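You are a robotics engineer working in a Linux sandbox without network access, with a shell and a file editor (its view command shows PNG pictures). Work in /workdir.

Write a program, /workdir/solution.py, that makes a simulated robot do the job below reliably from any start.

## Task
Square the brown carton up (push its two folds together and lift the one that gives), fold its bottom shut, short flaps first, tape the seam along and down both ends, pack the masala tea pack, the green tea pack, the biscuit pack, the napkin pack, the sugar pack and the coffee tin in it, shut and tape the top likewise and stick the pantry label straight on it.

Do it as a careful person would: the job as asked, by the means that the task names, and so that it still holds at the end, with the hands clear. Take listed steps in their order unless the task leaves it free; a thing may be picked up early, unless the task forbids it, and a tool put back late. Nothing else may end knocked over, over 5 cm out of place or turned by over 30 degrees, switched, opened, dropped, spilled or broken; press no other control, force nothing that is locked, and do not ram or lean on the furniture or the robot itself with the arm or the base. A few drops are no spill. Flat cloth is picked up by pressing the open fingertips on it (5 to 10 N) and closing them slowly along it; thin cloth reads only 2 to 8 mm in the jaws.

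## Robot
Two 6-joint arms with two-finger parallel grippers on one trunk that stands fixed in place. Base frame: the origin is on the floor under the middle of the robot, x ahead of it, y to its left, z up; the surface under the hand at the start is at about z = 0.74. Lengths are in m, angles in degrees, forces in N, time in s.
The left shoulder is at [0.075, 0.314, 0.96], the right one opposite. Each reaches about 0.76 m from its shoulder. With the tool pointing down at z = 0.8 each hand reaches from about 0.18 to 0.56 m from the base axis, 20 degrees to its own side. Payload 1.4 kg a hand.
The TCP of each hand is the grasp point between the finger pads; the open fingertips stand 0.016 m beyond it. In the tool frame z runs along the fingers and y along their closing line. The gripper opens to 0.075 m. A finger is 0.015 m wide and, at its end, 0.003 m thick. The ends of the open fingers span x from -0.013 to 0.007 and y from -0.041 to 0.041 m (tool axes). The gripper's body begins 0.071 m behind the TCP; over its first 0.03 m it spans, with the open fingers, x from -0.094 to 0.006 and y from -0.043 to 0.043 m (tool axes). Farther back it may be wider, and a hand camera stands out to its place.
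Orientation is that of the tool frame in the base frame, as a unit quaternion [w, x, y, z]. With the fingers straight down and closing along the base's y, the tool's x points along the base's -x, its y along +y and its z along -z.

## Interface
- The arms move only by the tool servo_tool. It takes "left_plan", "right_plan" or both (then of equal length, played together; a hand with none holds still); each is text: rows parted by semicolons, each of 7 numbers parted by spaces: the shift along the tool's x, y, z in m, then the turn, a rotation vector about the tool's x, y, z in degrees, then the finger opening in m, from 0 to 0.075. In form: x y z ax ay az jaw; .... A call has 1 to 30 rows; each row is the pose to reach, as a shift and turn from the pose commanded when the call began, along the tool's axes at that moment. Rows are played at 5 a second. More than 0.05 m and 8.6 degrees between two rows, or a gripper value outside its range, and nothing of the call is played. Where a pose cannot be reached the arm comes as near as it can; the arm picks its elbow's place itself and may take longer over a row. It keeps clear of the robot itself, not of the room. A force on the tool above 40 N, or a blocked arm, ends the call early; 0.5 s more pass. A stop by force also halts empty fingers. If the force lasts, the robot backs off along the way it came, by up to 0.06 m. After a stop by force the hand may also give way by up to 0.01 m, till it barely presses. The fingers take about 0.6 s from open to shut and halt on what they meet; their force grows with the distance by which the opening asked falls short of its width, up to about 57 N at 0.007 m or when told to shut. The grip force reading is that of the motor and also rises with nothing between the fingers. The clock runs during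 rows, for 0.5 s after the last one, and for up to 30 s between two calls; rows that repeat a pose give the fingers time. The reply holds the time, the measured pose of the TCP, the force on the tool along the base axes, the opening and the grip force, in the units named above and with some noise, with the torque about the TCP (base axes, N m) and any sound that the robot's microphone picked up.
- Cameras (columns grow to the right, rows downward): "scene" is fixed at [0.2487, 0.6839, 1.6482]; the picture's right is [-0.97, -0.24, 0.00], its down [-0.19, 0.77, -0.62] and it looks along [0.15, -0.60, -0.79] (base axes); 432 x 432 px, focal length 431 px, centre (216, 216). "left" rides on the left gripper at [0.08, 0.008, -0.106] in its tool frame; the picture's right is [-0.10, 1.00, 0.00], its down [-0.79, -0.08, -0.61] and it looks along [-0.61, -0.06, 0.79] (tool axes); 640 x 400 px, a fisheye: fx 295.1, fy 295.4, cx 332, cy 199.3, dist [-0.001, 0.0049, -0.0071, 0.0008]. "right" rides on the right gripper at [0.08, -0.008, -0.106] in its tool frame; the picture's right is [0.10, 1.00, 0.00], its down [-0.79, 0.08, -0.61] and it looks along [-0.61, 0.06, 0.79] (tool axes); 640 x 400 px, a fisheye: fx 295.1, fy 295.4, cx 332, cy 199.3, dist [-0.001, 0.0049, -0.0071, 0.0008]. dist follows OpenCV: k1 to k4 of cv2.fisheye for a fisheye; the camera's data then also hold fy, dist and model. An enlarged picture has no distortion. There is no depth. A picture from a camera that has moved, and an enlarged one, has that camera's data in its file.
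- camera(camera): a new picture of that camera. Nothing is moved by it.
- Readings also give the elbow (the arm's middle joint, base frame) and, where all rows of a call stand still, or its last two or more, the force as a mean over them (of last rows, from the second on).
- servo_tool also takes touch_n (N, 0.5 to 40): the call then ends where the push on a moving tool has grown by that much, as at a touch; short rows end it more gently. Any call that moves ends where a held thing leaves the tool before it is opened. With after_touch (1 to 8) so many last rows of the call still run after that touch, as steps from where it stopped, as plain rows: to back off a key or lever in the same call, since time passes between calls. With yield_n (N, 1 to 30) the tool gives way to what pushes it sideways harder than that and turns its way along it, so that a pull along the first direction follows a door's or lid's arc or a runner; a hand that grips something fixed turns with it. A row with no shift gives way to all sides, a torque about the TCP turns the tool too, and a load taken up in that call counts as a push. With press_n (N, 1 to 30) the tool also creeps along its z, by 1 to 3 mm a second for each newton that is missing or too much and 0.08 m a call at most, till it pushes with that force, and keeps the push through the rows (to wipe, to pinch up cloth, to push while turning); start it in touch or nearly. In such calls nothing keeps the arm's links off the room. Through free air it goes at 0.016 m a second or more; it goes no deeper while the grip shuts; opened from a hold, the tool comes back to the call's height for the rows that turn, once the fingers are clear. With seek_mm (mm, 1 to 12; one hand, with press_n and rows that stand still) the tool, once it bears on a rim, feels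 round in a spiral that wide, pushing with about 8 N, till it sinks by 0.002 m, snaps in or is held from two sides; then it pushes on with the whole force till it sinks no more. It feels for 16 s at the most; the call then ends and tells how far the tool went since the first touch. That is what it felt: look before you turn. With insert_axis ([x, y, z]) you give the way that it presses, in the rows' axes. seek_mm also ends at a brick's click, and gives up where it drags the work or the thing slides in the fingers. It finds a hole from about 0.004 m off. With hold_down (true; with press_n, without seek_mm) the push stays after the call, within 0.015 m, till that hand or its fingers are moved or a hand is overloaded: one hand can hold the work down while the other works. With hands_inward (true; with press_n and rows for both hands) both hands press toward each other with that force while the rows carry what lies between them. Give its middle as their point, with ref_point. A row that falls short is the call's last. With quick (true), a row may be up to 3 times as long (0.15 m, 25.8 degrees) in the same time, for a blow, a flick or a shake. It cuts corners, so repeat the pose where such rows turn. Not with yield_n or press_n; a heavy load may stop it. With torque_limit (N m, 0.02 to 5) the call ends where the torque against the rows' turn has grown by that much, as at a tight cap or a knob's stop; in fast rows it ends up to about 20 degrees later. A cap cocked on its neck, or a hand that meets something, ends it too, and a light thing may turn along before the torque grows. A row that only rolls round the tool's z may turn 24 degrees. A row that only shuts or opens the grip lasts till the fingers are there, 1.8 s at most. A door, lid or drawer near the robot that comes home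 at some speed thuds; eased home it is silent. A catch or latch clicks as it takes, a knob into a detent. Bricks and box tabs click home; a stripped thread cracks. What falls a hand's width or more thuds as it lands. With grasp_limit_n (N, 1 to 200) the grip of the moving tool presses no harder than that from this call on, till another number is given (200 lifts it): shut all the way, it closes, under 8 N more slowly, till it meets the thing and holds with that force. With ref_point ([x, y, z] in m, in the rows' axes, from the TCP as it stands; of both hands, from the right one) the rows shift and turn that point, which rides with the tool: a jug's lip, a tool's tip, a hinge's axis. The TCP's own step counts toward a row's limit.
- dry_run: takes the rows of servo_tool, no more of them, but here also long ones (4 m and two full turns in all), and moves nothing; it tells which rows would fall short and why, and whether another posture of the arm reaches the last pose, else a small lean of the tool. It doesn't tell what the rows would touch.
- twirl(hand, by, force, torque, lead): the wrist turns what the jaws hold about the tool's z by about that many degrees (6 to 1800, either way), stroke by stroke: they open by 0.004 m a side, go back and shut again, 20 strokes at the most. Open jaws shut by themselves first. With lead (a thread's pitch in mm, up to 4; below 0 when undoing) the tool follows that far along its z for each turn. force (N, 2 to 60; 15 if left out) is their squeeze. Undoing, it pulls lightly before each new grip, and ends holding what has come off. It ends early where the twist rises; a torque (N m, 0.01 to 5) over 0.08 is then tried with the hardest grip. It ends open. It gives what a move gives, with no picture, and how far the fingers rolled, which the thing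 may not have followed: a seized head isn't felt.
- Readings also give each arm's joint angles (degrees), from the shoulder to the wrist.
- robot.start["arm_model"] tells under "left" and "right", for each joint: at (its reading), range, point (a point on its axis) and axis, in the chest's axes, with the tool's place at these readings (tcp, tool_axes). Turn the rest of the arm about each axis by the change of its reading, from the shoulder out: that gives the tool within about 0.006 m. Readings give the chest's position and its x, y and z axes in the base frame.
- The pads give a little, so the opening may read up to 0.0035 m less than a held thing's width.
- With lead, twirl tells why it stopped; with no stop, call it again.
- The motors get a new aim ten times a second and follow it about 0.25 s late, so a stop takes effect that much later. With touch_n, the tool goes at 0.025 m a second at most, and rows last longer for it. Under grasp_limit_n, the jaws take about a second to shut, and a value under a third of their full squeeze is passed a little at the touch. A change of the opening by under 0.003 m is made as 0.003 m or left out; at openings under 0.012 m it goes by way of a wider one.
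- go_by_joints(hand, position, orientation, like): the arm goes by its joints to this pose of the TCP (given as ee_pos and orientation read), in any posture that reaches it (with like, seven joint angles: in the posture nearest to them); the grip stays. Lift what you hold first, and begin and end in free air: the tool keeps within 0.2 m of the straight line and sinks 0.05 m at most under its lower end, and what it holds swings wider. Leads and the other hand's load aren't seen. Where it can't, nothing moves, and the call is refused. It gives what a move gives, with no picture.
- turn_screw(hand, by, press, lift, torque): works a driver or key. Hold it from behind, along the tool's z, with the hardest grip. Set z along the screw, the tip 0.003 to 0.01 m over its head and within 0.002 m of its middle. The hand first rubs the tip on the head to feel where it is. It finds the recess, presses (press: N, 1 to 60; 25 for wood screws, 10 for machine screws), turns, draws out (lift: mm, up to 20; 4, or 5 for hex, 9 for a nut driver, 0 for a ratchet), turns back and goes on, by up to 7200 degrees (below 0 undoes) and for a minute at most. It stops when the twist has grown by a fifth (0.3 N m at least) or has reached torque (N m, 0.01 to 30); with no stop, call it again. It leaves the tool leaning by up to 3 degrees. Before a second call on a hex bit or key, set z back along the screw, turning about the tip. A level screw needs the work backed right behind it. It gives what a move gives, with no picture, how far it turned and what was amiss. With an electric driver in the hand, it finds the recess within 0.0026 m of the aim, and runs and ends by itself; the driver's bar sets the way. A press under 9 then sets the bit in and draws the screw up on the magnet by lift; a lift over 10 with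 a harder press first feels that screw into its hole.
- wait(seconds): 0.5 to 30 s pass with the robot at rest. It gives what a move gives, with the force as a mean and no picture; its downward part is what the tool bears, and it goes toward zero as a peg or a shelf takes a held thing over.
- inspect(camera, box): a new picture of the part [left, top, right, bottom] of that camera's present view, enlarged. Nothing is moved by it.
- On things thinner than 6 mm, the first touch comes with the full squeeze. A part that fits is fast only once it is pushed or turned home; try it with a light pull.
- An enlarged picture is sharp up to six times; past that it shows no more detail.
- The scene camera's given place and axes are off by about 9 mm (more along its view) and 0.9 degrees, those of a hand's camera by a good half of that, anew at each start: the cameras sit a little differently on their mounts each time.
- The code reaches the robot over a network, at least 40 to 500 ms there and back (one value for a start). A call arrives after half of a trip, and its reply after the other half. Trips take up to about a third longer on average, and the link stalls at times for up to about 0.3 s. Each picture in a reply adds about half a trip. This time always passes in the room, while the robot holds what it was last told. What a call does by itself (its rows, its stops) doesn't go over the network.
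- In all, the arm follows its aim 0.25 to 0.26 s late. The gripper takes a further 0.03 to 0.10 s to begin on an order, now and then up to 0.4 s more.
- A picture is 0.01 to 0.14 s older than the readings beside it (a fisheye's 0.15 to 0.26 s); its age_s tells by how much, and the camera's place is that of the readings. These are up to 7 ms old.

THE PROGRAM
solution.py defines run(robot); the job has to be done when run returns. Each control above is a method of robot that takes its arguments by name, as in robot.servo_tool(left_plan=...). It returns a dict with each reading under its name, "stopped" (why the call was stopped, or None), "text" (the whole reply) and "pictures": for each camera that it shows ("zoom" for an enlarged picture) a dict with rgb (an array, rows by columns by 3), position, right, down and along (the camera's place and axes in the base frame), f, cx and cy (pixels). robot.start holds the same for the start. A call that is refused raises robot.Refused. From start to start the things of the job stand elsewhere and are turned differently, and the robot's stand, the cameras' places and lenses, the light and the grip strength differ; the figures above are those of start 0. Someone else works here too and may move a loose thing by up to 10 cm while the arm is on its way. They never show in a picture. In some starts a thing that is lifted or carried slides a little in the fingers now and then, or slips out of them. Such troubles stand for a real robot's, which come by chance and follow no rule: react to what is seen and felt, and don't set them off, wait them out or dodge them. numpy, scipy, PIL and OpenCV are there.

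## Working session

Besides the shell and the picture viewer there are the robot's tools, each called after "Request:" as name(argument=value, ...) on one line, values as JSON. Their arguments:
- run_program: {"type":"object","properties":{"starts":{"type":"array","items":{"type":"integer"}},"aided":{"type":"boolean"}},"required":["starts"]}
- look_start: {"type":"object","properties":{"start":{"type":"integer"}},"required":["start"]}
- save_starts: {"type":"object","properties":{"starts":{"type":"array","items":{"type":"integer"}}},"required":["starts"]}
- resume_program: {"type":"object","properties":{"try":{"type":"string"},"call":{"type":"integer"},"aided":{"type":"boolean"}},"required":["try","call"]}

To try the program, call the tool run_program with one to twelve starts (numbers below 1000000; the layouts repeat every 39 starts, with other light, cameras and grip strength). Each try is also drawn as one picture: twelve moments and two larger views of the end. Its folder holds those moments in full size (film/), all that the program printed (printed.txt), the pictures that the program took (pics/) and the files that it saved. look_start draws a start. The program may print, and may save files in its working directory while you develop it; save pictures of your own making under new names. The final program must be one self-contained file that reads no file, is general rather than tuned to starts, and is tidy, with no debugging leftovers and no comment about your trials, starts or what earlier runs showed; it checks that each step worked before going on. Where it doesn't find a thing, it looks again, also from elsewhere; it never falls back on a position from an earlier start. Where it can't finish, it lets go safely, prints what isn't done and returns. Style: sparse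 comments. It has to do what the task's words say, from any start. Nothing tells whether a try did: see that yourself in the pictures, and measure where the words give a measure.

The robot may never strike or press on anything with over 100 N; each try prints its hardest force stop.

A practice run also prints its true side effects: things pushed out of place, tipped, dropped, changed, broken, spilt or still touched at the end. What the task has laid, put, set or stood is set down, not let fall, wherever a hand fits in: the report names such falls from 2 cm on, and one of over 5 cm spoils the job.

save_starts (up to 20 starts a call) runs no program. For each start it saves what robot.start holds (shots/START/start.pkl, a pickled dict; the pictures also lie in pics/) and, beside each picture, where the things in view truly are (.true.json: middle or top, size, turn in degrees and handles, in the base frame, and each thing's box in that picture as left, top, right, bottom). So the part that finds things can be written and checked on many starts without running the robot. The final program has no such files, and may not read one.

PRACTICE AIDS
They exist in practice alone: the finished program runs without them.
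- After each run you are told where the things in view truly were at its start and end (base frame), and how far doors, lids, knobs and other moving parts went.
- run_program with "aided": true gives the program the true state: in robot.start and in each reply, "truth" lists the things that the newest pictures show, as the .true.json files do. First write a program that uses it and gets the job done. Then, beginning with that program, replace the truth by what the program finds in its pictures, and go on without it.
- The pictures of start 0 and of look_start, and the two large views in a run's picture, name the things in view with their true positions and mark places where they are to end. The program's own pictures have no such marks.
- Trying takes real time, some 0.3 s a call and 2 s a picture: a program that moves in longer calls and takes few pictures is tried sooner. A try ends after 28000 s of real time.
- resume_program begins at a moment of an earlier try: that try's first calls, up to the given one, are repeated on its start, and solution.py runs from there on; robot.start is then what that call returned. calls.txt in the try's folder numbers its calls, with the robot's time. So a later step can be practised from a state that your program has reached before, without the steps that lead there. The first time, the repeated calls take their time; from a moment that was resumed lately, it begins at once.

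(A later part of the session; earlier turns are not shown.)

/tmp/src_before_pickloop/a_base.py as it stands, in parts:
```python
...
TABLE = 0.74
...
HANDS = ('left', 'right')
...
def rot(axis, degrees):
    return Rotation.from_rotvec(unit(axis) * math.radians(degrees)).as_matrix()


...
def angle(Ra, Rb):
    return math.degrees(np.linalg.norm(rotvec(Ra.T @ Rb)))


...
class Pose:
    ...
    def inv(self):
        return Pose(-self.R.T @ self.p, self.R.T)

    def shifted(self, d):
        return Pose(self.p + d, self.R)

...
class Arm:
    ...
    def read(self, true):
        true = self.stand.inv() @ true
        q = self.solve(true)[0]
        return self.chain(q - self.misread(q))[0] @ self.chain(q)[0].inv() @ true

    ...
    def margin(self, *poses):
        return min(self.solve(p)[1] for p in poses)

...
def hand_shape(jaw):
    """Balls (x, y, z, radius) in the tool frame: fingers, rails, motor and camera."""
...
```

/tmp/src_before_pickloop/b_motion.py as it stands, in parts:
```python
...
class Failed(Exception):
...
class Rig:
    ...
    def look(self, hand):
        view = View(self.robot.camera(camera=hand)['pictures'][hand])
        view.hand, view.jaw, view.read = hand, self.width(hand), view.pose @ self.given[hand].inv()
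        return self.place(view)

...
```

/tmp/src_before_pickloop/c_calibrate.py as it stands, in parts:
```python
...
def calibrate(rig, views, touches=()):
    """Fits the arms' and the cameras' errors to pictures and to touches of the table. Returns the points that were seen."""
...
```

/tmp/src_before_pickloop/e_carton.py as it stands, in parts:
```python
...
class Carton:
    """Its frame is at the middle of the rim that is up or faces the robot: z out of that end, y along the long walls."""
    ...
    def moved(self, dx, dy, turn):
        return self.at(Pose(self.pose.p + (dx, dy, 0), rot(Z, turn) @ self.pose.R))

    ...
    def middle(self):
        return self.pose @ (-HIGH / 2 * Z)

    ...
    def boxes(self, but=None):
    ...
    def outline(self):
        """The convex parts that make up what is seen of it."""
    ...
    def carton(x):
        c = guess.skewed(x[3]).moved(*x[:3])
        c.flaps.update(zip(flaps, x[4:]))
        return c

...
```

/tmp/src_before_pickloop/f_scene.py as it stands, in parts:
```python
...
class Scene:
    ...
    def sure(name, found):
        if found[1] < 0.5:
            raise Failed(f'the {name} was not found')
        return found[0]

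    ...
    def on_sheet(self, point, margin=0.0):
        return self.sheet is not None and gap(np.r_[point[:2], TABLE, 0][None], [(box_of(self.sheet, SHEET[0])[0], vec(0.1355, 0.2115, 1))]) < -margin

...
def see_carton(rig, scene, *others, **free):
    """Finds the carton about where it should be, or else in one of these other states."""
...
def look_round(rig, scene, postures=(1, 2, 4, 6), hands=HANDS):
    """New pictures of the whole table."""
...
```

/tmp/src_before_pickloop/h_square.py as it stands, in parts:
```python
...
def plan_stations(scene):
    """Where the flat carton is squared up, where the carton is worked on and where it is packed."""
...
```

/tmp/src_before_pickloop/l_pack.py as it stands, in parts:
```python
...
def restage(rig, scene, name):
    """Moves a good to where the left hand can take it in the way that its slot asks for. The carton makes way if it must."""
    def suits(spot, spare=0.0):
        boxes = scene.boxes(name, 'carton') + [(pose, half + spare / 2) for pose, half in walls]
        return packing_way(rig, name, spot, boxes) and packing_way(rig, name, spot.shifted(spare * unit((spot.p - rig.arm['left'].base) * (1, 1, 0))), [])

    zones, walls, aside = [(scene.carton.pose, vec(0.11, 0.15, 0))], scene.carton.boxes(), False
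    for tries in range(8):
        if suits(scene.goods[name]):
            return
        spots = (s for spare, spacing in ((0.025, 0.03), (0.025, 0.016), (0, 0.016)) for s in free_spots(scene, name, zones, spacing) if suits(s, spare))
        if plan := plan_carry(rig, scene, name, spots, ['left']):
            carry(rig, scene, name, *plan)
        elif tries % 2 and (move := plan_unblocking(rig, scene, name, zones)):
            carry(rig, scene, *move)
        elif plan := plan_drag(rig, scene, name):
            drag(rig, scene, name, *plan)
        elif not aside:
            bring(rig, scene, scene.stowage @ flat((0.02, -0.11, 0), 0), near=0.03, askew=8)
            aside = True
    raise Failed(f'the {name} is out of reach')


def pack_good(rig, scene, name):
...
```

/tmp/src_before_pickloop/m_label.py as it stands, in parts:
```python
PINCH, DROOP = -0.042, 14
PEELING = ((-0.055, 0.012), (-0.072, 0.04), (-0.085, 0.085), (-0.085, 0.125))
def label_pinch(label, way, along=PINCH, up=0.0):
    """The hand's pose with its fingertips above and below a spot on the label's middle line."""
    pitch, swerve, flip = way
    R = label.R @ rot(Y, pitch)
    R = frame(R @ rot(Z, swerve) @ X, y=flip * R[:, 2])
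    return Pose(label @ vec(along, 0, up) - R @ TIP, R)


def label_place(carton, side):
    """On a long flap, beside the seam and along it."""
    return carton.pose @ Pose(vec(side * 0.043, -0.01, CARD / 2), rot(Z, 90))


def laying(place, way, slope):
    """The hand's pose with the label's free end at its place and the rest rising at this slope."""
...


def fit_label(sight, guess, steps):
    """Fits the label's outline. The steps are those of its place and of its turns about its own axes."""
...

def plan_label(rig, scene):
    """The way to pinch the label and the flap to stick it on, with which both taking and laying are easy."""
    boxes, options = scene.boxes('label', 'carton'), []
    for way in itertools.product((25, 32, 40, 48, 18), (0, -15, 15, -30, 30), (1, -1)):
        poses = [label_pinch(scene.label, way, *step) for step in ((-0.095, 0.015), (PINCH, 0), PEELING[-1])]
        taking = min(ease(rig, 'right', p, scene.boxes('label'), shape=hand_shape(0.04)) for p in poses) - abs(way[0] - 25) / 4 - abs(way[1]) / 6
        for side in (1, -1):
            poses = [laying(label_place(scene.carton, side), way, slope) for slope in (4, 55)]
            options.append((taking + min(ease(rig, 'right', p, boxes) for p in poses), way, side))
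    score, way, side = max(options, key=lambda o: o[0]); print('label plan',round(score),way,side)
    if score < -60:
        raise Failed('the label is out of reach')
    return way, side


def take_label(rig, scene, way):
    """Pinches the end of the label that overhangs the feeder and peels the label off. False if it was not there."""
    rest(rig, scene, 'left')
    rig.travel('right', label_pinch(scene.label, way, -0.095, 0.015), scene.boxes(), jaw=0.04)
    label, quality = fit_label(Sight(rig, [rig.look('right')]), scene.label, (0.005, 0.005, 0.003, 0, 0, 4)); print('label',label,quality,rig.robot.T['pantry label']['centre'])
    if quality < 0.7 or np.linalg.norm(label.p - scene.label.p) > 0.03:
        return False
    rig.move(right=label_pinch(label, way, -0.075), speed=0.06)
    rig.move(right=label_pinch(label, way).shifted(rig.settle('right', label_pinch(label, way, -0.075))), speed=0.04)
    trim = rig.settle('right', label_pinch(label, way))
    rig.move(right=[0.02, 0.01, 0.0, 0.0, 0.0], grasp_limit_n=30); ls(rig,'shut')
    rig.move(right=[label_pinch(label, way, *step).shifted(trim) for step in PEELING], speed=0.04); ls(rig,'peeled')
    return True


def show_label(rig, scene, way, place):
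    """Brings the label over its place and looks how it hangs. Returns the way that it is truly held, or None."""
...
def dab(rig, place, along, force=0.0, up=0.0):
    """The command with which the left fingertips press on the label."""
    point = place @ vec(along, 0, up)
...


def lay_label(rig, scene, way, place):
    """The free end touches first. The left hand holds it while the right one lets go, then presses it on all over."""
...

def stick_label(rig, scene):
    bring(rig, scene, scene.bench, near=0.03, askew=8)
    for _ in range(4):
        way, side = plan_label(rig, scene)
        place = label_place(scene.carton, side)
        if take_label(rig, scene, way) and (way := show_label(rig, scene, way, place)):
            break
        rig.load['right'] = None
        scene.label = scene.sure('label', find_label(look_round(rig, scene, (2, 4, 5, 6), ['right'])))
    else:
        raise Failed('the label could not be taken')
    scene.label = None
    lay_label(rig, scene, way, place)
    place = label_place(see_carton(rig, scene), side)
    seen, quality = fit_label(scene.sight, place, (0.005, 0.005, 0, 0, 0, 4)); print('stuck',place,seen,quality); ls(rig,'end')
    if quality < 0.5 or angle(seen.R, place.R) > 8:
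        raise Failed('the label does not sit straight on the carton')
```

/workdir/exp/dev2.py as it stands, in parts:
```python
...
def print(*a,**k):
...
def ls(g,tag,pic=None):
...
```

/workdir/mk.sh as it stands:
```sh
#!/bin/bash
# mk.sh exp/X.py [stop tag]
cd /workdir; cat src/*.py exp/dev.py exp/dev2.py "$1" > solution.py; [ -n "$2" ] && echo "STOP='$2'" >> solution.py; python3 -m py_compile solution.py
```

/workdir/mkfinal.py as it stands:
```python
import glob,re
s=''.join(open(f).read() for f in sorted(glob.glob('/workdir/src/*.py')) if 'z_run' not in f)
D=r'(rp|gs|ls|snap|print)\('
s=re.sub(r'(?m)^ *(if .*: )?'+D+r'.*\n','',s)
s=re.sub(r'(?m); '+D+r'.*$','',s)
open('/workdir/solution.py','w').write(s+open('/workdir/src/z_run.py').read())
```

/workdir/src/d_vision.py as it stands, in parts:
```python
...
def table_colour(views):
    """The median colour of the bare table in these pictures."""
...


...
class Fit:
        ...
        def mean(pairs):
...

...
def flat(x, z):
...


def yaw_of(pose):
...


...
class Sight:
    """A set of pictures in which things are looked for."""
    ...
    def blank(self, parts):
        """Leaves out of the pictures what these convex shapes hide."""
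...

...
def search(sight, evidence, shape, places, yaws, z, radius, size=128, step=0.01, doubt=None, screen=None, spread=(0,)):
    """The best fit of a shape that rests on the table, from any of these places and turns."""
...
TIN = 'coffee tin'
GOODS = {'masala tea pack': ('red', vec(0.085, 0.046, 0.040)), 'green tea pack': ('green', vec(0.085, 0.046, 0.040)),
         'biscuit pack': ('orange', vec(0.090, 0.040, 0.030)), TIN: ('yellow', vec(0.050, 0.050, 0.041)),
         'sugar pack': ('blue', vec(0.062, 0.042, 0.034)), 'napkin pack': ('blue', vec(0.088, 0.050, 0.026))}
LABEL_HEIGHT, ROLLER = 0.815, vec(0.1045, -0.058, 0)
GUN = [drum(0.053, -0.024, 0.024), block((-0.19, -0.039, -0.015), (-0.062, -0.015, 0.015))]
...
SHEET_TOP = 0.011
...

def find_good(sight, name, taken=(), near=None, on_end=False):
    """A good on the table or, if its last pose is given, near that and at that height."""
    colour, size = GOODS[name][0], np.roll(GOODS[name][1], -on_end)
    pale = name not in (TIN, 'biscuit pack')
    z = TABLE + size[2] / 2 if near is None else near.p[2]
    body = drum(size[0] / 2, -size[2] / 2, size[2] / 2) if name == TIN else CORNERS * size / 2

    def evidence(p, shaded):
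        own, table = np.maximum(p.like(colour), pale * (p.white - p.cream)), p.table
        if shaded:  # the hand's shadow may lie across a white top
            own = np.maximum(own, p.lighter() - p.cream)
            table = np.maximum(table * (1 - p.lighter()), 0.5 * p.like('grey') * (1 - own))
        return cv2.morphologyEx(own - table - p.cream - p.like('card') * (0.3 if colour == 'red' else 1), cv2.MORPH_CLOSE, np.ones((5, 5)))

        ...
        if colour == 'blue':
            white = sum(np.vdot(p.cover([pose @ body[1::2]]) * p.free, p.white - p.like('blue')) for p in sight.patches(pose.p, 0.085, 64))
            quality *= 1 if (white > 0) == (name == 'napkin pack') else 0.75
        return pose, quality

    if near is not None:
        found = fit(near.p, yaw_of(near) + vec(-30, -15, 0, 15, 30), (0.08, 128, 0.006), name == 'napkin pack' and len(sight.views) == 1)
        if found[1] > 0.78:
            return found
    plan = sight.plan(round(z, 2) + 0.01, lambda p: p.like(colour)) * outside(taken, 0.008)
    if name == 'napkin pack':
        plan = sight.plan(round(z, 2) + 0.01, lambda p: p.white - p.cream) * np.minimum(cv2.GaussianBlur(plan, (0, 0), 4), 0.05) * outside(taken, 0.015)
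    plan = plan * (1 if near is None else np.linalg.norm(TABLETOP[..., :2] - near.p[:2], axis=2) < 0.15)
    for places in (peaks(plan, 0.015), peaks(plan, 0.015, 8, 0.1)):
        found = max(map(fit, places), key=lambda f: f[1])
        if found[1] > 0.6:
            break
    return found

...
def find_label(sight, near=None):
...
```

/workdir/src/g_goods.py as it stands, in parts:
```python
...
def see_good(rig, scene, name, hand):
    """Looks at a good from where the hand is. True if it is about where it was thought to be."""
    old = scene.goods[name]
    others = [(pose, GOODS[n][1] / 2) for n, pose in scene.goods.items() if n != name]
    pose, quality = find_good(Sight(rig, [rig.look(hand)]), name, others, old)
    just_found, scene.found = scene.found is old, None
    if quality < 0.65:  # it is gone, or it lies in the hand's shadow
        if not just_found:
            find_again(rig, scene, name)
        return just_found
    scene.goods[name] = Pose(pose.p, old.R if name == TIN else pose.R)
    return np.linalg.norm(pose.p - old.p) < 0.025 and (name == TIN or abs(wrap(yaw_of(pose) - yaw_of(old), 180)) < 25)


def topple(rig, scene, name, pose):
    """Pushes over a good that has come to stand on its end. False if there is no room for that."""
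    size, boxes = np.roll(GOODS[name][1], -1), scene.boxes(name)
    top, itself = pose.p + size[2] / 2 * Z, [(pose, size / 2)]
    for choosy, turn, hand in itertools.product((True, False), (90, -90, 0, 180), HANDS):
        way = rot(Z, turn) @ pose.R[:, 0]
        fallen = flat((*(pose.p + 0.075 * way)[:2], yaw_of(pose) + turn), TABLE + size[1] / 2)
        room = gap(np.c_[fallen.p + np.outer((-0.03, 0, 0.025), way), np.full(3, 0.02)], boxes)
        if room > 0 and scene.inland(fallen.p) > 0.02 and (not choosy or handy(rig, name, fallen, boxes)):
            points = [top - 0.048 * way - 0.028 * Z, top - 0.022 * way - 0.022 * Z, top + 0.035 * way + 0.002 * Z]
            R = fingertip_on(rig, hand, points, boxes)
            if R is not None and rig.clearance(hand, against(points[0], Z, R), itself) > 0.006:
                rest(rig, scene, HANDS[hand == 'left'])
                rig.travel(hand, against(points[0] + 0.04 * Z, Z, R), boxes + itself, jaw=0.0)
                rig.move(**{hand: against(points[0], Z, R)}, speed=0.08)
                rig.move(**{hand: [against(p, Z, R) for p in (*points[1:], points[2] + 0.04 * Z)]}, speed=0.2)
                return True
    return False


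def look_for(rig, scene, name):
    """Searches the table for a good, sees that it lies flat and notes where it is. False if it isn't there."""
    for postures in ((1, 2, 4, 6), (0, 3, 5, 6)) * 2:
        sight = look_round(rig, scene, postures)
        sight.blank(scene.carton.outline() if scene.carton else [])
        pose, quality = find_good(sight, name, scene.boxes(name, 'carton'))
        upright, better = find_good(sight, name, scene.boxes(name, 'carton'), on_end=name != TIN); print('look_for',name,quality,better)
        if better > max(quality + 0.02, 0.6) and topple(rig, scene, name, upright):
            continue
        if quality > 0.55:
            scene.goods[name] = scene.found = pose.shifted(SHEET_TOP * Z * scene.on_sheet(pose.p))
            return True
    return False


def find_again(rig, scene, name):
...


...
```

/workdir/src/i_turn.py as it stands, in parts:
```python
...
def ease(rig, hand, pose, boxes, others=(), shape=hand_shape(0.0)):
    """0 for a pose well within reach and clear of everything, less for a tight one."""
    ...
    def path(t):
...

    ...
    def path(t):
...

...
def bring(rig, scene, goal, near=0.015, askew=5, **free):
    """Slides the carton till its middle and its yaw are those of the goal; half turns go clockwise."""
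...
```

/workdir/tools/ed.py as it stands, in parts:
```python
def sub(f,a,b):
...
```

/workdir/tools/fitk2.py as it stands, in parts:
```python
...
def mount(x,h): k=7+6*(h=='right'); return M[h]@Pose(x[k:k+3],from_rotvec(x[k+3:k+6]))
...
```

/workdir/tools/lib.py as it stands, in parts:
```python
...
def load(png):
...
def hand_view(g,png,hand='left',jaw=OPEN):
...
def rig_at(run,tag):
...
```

```bash
cd /workdir; cp -r src /tmp/src_v3; grep -n "def moved" -A6 src/e_carton.py; python3 - <<'E'
exec(open('/workdir/tools/ed.py').read())
f='src/d_vision.py'
sub(f,'''def find_good(sight, name, taken=(), near=None, on_end=False):
    """A good on the table or, if its last pose is given, near that and at that height."""
    colour, size = GOODS[name][0], np.roll(GOODS[name][1], -on_end)
    pale = name not in (TIN, 'biscuit pack')
    z = TABLE + size[2] / 2 if near is None else near.p[2]
''','''def find_good(sight, name, taken=(), near=None, lying=FLAT, hidden=()):
    """A good on the table or, if its last pose is given, near that and on the same ground. The search skips the hidden shapes."""
    colour, size = GOODS[name][0], GOODS[name][1][lying]
    pale = name not in (TIN, 'biscuit pack')
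    z = size[2] / 2 + (TABLE if near is None else near.p[2] - GOODS[name][1][2] / 2)
''')
sub(f,'''            return found
    plan = sight.plan(round''','''            return found
    sight.blank(hidden)
    plan = sight.plan(round''')
sub(f,'''LABEL_HEIGHT, ROLLER =''','''FLAT, ON_SIDE, ON_END = [0, 1, 2], [0, 2, 1], [1, 2, 0]
LABEL_HEIGHT, ROLLER =''')
f='src/g_goods.py'
sub(f,'''    old = scene.goods[name]
    others = [(pose, GOODS[n][1] / 2) for n, pose in scene.goods.items() if n != name]
    pose, quality = find_good(Sight(rig, [rig.look(hand)]), name, others, old)
    just_found, scene.found = scene.found is old, None
''','''    old, sight = scene.goods[name], Sight(rig, [rig.look(hand)])
    others = [(pose, GOODS[n][1] / 2) for n, pose in scene.goods.items() if n != name]
    pose, quality = find_good(sight, name, others, old, hidden=scene.carton.outline() if scene.carton else [])
    just_found, scene.found = scene.found is old, None
    if quality < 0.78 and name != TIN:
        (sideways, on_side), (upright, on_end) = (find_good(sight, name, others, old, lying) for lying in (ON_SIDE, ON_END))
        if on_end > max(quality + 0.08, on_side, 0.82) and topple(rig, scene, name, upright):
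            find_again(rig, scene, name)
            return False
        if on_side > max(quality + 0.08, 0.82):
            pose, quality = flat((*sideways.p[:2], yaw_of(sideways)), old.p[2]), on_side
''')
sub(f,"size, boxes = np.roll(GOODS[name][1], -1), scene.boxes(name)","size, boxes = GOODS[name][1][ON_END], scene.boxes(name)")
sub(f,'''        sight.blank(scene.carton.outline() if scene.carton else [])
        pose, quality = find_good(sight, name, scene.boxes(name, 'carton'))
        upright, better = find_good(sight, name, scene.boxes(name, 'carton'), on_end=name != TIN);''','''        pose, quality = find_good(sight, name, scene.boxes(name, 'carton'), hidden=scene.carton.outline() if scene.carton else [])
        upright, better = find_good(sight, name, scene.boxes(name, 'carton'), lying=FLAT if name == TIN else ON_END);''')
f='src/l_pack.py'
sub(f,'''            aside = True
    raise''','''            aside = True
        elif tries % 2:
            find_again(rig, scene, name)
    raise''')
E
grep -n "on_end" src/*.py exp/dev*.py exp/full.py | grep -v set_on_end
cat > tools/t_close.py <<'E'
# close-ups of goods from dev runs -> /tmp/close.pkl
exec(open('/workdir/tools/lib.py').read())
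import re
D=[]; N={n[:3]:n for n in GOODS}
for log in sorted(glob.glob('/workdir/runs/12[03]*/log.txt')):
    R=os.path.dirname(log)+'/'; run=os.path.basename(R[:-1]); g,S=rig_at(run,'stock')
    cams=[c for c in (l.split() for l in open(R+'calls.txt')) if c[-1] in('camera','inspect')]
    P=sorted(glob.glob(R+'pics/*.png'),key=lambda f:int(os.path.basename(f).split('_')[0])); P=[p for p in P if not os.path.basename(p).startswith('000')]
    pic={int(c[0]):p for c,p in zip(cams,P)}
    for l in open(log):
        m=re.search(r'c(\d+) see_good (\w+) (\w+) err \[(-?\d+), (-?\d+)\] (-?[\d.]+)',l)
        if not m or int(m[1]) not in pic or m[2]=='cof' or m[3]!='True': continue
        c,n=int(m[1]),N[m[2]]; hand='left' if 'left' in os.path.basename(pic[c]) else 'right'
        v=hand_view(g,pic[c],hand); tcp=(v.pose@g.mount[hand].inv()); ray=tcp.R[:,2]; z=TABLE+GOODS[n][1][2]/2
        near=flat((*tcp.p[:2],yaw_of(Pose(tcp.p,tcp.R@rot(Z,90)))+90),z)
        pose,q=find_good(Sight(g,[v]),n,[],near)
        o=[find_good(Sight(g,[v]),n,[],pose,k) for k in (ON_SIDE,ON_END)]
        D.append((q,o[0][1],o[1][1]))
        if q<.78 or max(o[0][1],o[1][1])>q+.04: print(run,c,n[:3],m[4],m[5],m[6],'%.2f side %.2f end %.2f'%D[-1],'shift',np.round(1000*np.linalg.norm((o[0][0].p-pose.p)[:2])),flush=True)
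print(len(D),np.mean(D,0))
E
timeout 570 python3 tools/t_close.py
```

```text
20:    def moved(self, dx, dy, turn):
21-        return self.at(Pose(self.pose.p + (dx, dy, 0), rot(Z, turn) @ self.pose.R))
22-
23-    def skewed(self, skew):
24-        """The carton leaning by this much; a wall that lies on the table stays in place."""
25-        shift = WIDE / 2 * self.pose.R[2, 0] * vec(cosd(skew) - cosd(self.skew), sind(skew) - sind(self.skew), 0)
26-        return Carton(self.pose @ Pose(shift), skew, self.flaps, self.shut)
src/g_goods.py:55:        (sideways, on_side), (upright, on_end) = (find_good(sight, name, others, old, lying) for lying in (ON_SIDE, ON_END))
src/g_goods.py:56:        if on_end > max(quality + 0.08, on_side, 0.82) and topple(rig, scene, name, upright):
120_start225 182 nap 8 -1 0.9 0.55 side 0.48 end 0.67 shift 13.0
120_start225 210 nap 7 4 -0.3 0.25 side 0.41 end 0.42 shift 40.0
120_start225 238 nap 8 -1 0.6 0.56 side 0.66 end 0.57 shift 38.0
120_start225 846 bis 9 4 2.4 0.85 side 0.91 end 0.75 shift 16.0
120_start225 868 nap 9 5 1.8 0.82 side 0.71 end 0.86 shift 8.0
120_start226 168 sug -12 -1 0.5 0.78 side 0.91 end 0.91 shift 12.0
120_start226 615 nap -8 -6 1.7 0.77 side 0.81 end 0.59 shift 21.0
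120_start231 713 nap 17 0 -0.0 0.68 side 0.62 end 0.72 shift 9.0
120_start231 730 nap 18 -2 -0.5 0.81 side 0.57 end 0.91 shift 20.0
120_start233 633 gre -6 10 2.1 0.85 side 0.90 end 0.68 shift 9.0
120_start238 145 nap 3 -7 -3.9 0.67 side 0.52 end 0.54 shift 8.0
120_start238 159 sug 0 -2 -0.1 0.82 side 0.87 end 0.82 shift 6.0
120_start238 226 mas 3 -3 1.7 0.68 side 0.63 end 0.76 shift 3.0
123_start405 151 bis 3 4 4.7 0.75 side 0.79 end 0.68 shift 4.0
123_start427 159 sug 4 -2 -3.5 0.87 side 0.95 end 0.90 shift 5.0
123_start427 675 nap 12 -9 -3.8 0.88 side 0.68 end 0.92 shift 121.0
123_start430 749 sug -9 6 6.3 0.84 side 0.89 end 0.81 shift 4.0
123_start432 151 sug -5 1 -5.7 0.65 side 0.87 end 0.86 shift 2.0
123_start432 771 nap -4 21 23.3 0.80 side 0.78 end 0.85 shift 12.0
123_start433 224 mas -1 -4 -2.6 0.80 side 0.80 end 0.89 shift 3.0
123_start433 617 mas -1 -2 -1.4 0.90 side 0.94 end 0.81 shift 8.0
123_start434 543 mas 1 -2 -6.7 0.75 side 0.77 end 0.77 shift 6.0
214 [0.899 0.84  0.826]
```

```bash
cd /workdir; cat > /tmp/t.py <<'E'
exec(open('/workdir/tools/lib.py').read())
R='/workdir/runs/125_start445/'
g,S=rig_at('104_start55','stock')
for h in HANDS: g.arm[h].zero=0*g.arm[h].zero; g.mount[h]=g.given[h]
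F=sorted(glob.glob(R+'pics/*.png'),key=lambda f:int(os.path.basename(f).split('_')[0]))
V=lambda f:hand_view(g,f,'left' if 'left' in f else 'right')
views=[V(f) for f in F if not os.path.basename(f).startswith('000')][:14]
calibrate(g,views,[]) if 0 else None
try: calibrate(g,views)
except Exception as e: print('calib',e)
g.grey={h:table_colour([v for v in views if v.hand==h]) for h in HANDS}
num=lambda f:int(os.path.basename(f).split('_')[0])
far=[V(f) for f in F if 767<=num(f)<=782]; close=[V(f) for f in F if num(f)==789]
n='biscuit pack'; C=Carton(flat((.355,0,0),TABLE+.103),shut=True)
for tag,vs in (('far',far),('close',close),('both',far+close)):
    s=Sight(g,vs); o=[find_good(s,n,[],None,k,C.outline()) for k in (FLAT,ON_SIDE,ON_END)]
    print(tag,[(p.p.round(3).tolist(),round(float(q),2)) for p,q in o])
v=V([f for f in F if num(f)==803][0]); near=flat((.488,.1175,118),TABLE+.015)
for k in (FLAT,ON_SIDE,ON_END): print(find_good(Sight(g,[v]),n,[],near,k,C.outline()))
E
python3 /tmp/t.py
```

```text
far [([0.466, 0.219, 0.755], 0.94), ([0.454, 0.221, 0.76], 0.85), ([0.432, 0.222, 0.785], 0.95)]
close [([0.454, 0.219, 0.755], 0.73), ([0.451, 0.222, 0.76], 0.69), ([0.424, 0.221, 0.785], 0.89)]
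both [([0.461, 0.219, 0.755], 0.82), ([0.45, 0.222, 0.76], 0.79), ([0.43, 0.221, 0.785], 0.93)]
([0.4624, 0.133, 0.755] x[-0.39, 0.92, 0.0] z[0.0, 0.0, 1.0], np.float32(0.7121364))
([0.4602, 0.14, 0.76] x[-0.45, 0.9, 0.0] z[0.0, 0.0, 1.0], np.float32(0.9073888))
([0.4542, 0.152, 0.785] x[-0.41, 0.91, 0.0] z[0.0, 0.0, 1.0], np.float32(0.72388065))
```

```bash
cd /workdir; python3 - <<'E'
exec(open('/workdir/tools/ed.py').read())
f='src/g_goods.py'
s=open(f).read(); a=s.index("    just_found, scene.found = scene.found is old, None\n"); b=s.index("    if quality < 0.65:  # it is gone")
s=s[:a]+'''    (found, views), scene.found = scene.found or (None, []), None
    just_found = found is old
    if just_found and name != TIN:  # from afar, a good on its end may pass for a lying one
        (_, lying), (upright, better) = (find_good(Sight(rig, views + sight.views), name, others, old, on_end) for on_end in (False, True))
        if better > max(lying + 0.06, 0.8) and topple(rig, scene, name, upright):
            find_again(rig, scene, name)
            return False
'''+s[b:]
open(f,'w').write(s)
sub(f,"GOODS[name][1][ON_END]","np.roll(GOODS[name][1], -1)")
sub(f,"lying=FLAT if name == TIN else ON_END","on_end=name != TIN")
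sub(f,"""            scene.goods[name] = scene.found = pose.shifted(SHEET_TOP * Z * scene.on_sheet(pose.p))
""","""            scene.goods[name] = pose.shifted(SHEET_TOP * Z * scene.on_sheet(pose.p))
            scene.found = scene.goods[name], sight.views
""")
f='src/d_vision.py'
sub(f,"near=None, lying=FLAT, hidden","near=None, on_end=False, hidden")
sub(f,"GOODS[name][1][lying]","np.roll(GOODS[name][1], -on_end)")
sub(f,"FLAT, ON_SIDE, ON_END = [0, 1, 2], [0, 2, 1], [1, 2, 0]\n","")
f='src/m_label.py'
s=open(f).read(); a=s.index("def plan_label"); b=s.index("def take_label")
s=s[:a]+'''def plan_label(rig, scene, carton):
    """How easy it is at best to take and lay the label, with the way to pinch it and the flap to stick it on."""
    boxes, options = scene.boxes('label', 'carton'), []
    for way in itertools.product((25, 32, 40, 48, 18), (0, -15, 15, -30, 30), (1, -1)):
        poses = [label_pinch(scene.label, way, *step) for step in ((-0.095, 0.015), (PINCH, 0), PEELING[-1])]
        taking = min(ease(rig, 'right', p, boxes + carton.boxes(), shape=hand_shape(0.04)) for p in poses) - abs(way[0] - 25) / 4 - abs(way[1]) / 6
        for side in (1, -1):
            poses = [laying(label_place(carton, side), way, slope) for slope in (4, 55)]
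            options.append((taking + min(ease(rig, 'right', p, boxes) for p in poses), way, side))
    return max(options, key=lambda o: o[0])


'''+s[b:]
a=s.index("def stick_label")
s=s[:a]+'''def fetch_label(rig, scene):
    """Brings the label over the carton, which first makes way for the hand at the feeder. Returns the grip and the label's place."""
    bring(rig, scene, scene.bench, near=0.03, askew=8)
    if aside := max((0, 0.04, 0.07, 0.1), key=lambda y: plan_label(rig, scene, scene.carton.moved(0, y, 0))[0] - 100 * y):
        bring(rig, scene, Pose(scene.carton.middle() + aside * Y, scene.bench.R), near=0.02, askew=8)
    for _ in range(4):
        score, way, side = plan_label(rig, scene, scene.carton); print('label plan',round(score),way,side,aside)
        if score < -60:
            raise Failed('the label is out of reach')
        place = label_place(scene.carton, side)
        if take_label(rig, scene, way) and (way := show_label(rig, scene, way, place)):
            return way, place
        rig.load['right'] = None
        scene.label = scene.sure('label', find_label(look_round(rig, scene, (2, 4, 5, 6), ['right'])))
    raise Failed('the label could not be taken')


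def stick_label(rig, scene):
    if scene.label is not None:
        way, place = fetch_label(rig, scene)
        scene.label = None
        lay_label(rig, scene, way, place)
    carton = see_carton(rig, scene)
    fits = (fit_label(scene.sight, label_place(carton, side), (0.005, 0.005, 0, 0, 0, 4)) for side in (1, -1))
    seen, quality = max(fits, key=lambda f: f[1]); print('stuck',carton.pose.inv()@seen,quality); ls(rig,'end')
    if quality < 0.5 or angle(seen.R, label_place(carton, 1).R) > 8:
        raise Failed('the label does not sit straight on the carton')
'''
open(f,'w').write(s)
E
sed -n 46,72p src/g_goods.py; grep -n "plan_label" exp/*.py tools/*.py | head
cat > /tmp/t.py <<'E'
exec(open('/workdir/tools/lib.py').read())
import time
runs={}
for f in sorted(glob.glob('/workdir/runs/*/mark_stock.pkl')):
    r=f.split('/')[-2]; runs[int(r.split('start')[1])%39]=r
for k,r in sorted(runs.items()):
    try: g,S=rig_at(r,'stock')
    except Exception: continue
    S.square,S.bench,S.stowage=plan_stations(S); S.goods={}; S.sheet=None; t=time.time()
    C=Carton(flat((S.bench.p[0]+.01,S.bench.p[1]+.005,4),TABLE+.103),shut=True); C.flaps={s:90 for s in C.flaps}
    o=[plan_label(g,S,C.moved(0,y,0)) for y in (0,.04,.07,.1)]
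    if o[0][0]<-3: print(k,r,[(round(a),w,s) for a,w,s in o],round(time.time()-t,1))
print(len(runs))
E
timeout 500 python3 /tmp/t.py
```

```text
def see_good(rig, scene, name, hand):
    """Looks at a good from where the hand is. True if it is about where it was thought to be."""
    old, sight = scene.goods[name], Sight(rig, [rig.look(hand)])
    others = [(pose, GOODS[n][1] / 2) for n, pose in scene.goods.items() if n != name]
    pose, quality = find_good(sight, name, others, old, hidden=scene.carton.outline() if scene.carton else [])
    (found, views), scene.found = scene.found or (None, []), None
    just_found = found is old
    if just_found and name != TIN:  # from afar, a good on its end may pass for a lying one
        (_, lying), (upright, better) = (find_good(Sight(rig, views + sight.views), name, others, old, on_end) for on_end in (False, True))
        if better > max(lying + 0.06, 0.8) and topple(rig, scene, name, upright):
            find_again(rig, scene, name)
            return False
    if quality < 0.65:  # it is gone, or it lies in the hand's shadow
        if not just_found:
            find_again(rig, scene, name)
        return just_found
    scene.goods[name] = Pose(pose.p, old.R if name == TIN else pose.R)
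    return np.linalg.norm(pose.p - old.p) < 0.025 and (name == TIN or abs(wrap(yaw_of(pose) - yaw_of(old), 180)) < 25)


def topple(rig, scene, name, pose):
    """Pushes over a good that has come to stand on its end. False if there is no room for that."""
    size, boxes = np.roll(GOODS[name][1], -1), scene.boxes(name)
    top, itself = pose.p + size[2] / 2 * Z, [(pose, size / 2)]
    for choosy, turn, hand in itertools.product((True, False), (90, -90, 0, 180), HANDS):
tools/t_label.py:5:    try: sc,w,G,side=plan_label(g,S); print(s,round(sc),w,round(yaw_of(G)),side,end=' | ')
7 111_start163 [(-8, (18, 15, 1), 1), (-8, (18, 15, 1), 1), (-8, (18, 15, 1), 1), (-7, (18, 30, 1), -1)] 0.2
18 095_start18 [(-42, (18, 15, 1), 1), (-25, (25, 30, 1), -1), (-19, (25, 30, 1), -1), (-16, (25, 30, 1), -1)] 0.2
28 106_start106 [(-9, (18, 15, 1), -1), (-6, (18, 15, 1), 1), (-6, (18, 15, 1), 1), (-6, (18, 15, 1), 1)] 0.2
39
```

```bash
cd /workdir; cat > /tmp/t.py <<'E'
exec(open('/workdir/tools/lib.py').read())
g,S=rig_at('095_start18','stock')
S.square,S.bench,S.stowage=plan_stations(S); S.goods={}; S.sheet=None; print(S.bench,S.label,S.low,S.high)
C=Carton(flat((S.bench.p[0]+.01,S.bench.p[1]+.005,4),TABLE+.103),shut=True); C.flaps={s:90 for s in C.flaps}
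for x,y in ((0,0),(0,.04),(0,.07),(0,.1),(0,.13),(0,.16),(0,.2),(.04,.1),(.04,.13)):
    c=C.moved(x,y,0); sc,way,side=plan_label(g,S,c); b=S.boxes('label','carton')
    P=[label_pinch(S.label,way,*st) for st in ((-0.095, 0.015), (PINCH, 0), PEELING[-1])]
    print(x,y,round(sc),way,side,'take',[(round(g.arm['right'].margin(p)),round(ease(g,'right',p,b+c.boxes(),shape=hand_shape(.04))),round(ease(g,'right',p,b,shape=hand_shape(.04)))) for p in P],'lay',[round(ease(g,'right',laying(label_place(c,side),way,s),b)) for s in (4,55)], 'dab',round(g.arm['left'].margin(*[dab(g,label_place(c,side),a) for a in (-.05,.08)])))
E
python3 /tmp/t.py
```

```text
[0.35, -0.03, 0.74] x[1.0, 0.0, 0.0] z[0.0, 0.0, 1.0] [0.5593, -0.2239, 0.815] x[0.88, -0.48, 0.0] z[0.0, 0.0, 1.0] [ 0.19  -0.505] [0.628 0.485]
0 0 -42 (18, 15, 1) 1 take [(5, -37, -10), (6, -32, -9), (6, -9, -9)] lay [0, 0] dab 32
0 0.04 -25 (25, 30, 1) -1 take [(4, -11, -11), (9, -6, -6), (7, -8, -8)] lay [-6, -9] dab 48
0 0.07 -19 (25, 30, 1) -1 take [(4, -11, -11), (9, -6, -6), (7, -8, -8)] lay [-1, -4] dab 50
0 0.1 -16 (25, 30, 1) -1 take [(4, -11, -11), (9, -6, -6), (7, -8, -8)] lay [0, 0] dab 50
0 0.13 -8 (32, -15, -1) -1 take [(31, 0, 0), (33, 0, 0), (31, 0, 0)] lay [-4, -1] dab 47
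0 0.16 -4 (25, -15, -1) -1 take [(24, 0, 0), (26, 0, 0), (25, 0, 0)] lay [-2, 0] dab 46
0 0.2 -2 (25, -15, -1) -1 take [(24, 0, 0), (26, 0, 0), (25, 0, 0)] lay [0, 0] dab 39
0.04 0.1 -20 (18, 15, 1) -1 take [(5, -16, -10), (6, -9, -9), (6, -9, -9)] lay [0, 0] dab 47
0.04 0.13 -13 (32, -15, -1) -1 take [(31, -2, 0), (33, 0, 0), (31, 0, 0)] lay [-7, -3] dab 47
```

```bash
cd /workdir; python3 mkfinal.py; python3 tools/lint.py; cp solution.py final_v4.py; ./mk.sh exp/full.py; tail -5 solution.py
```

```text
unused run
undefined set()
long []
TAGS='room square stands bshort flaps strip1 half strip2 side upright packed tshort top strip3 half2 strip4 gun label end'.split()
STAGES=[(t,(lambda g,S,n=n,f=f: attempt(g,S,n,globals().get(f.__name__,f)))) for t,(n,f) in zip(TAGS,STEPS)]
STOP=None
def run(robot):
    drive(robot,STAGES,stop=STOP)
```

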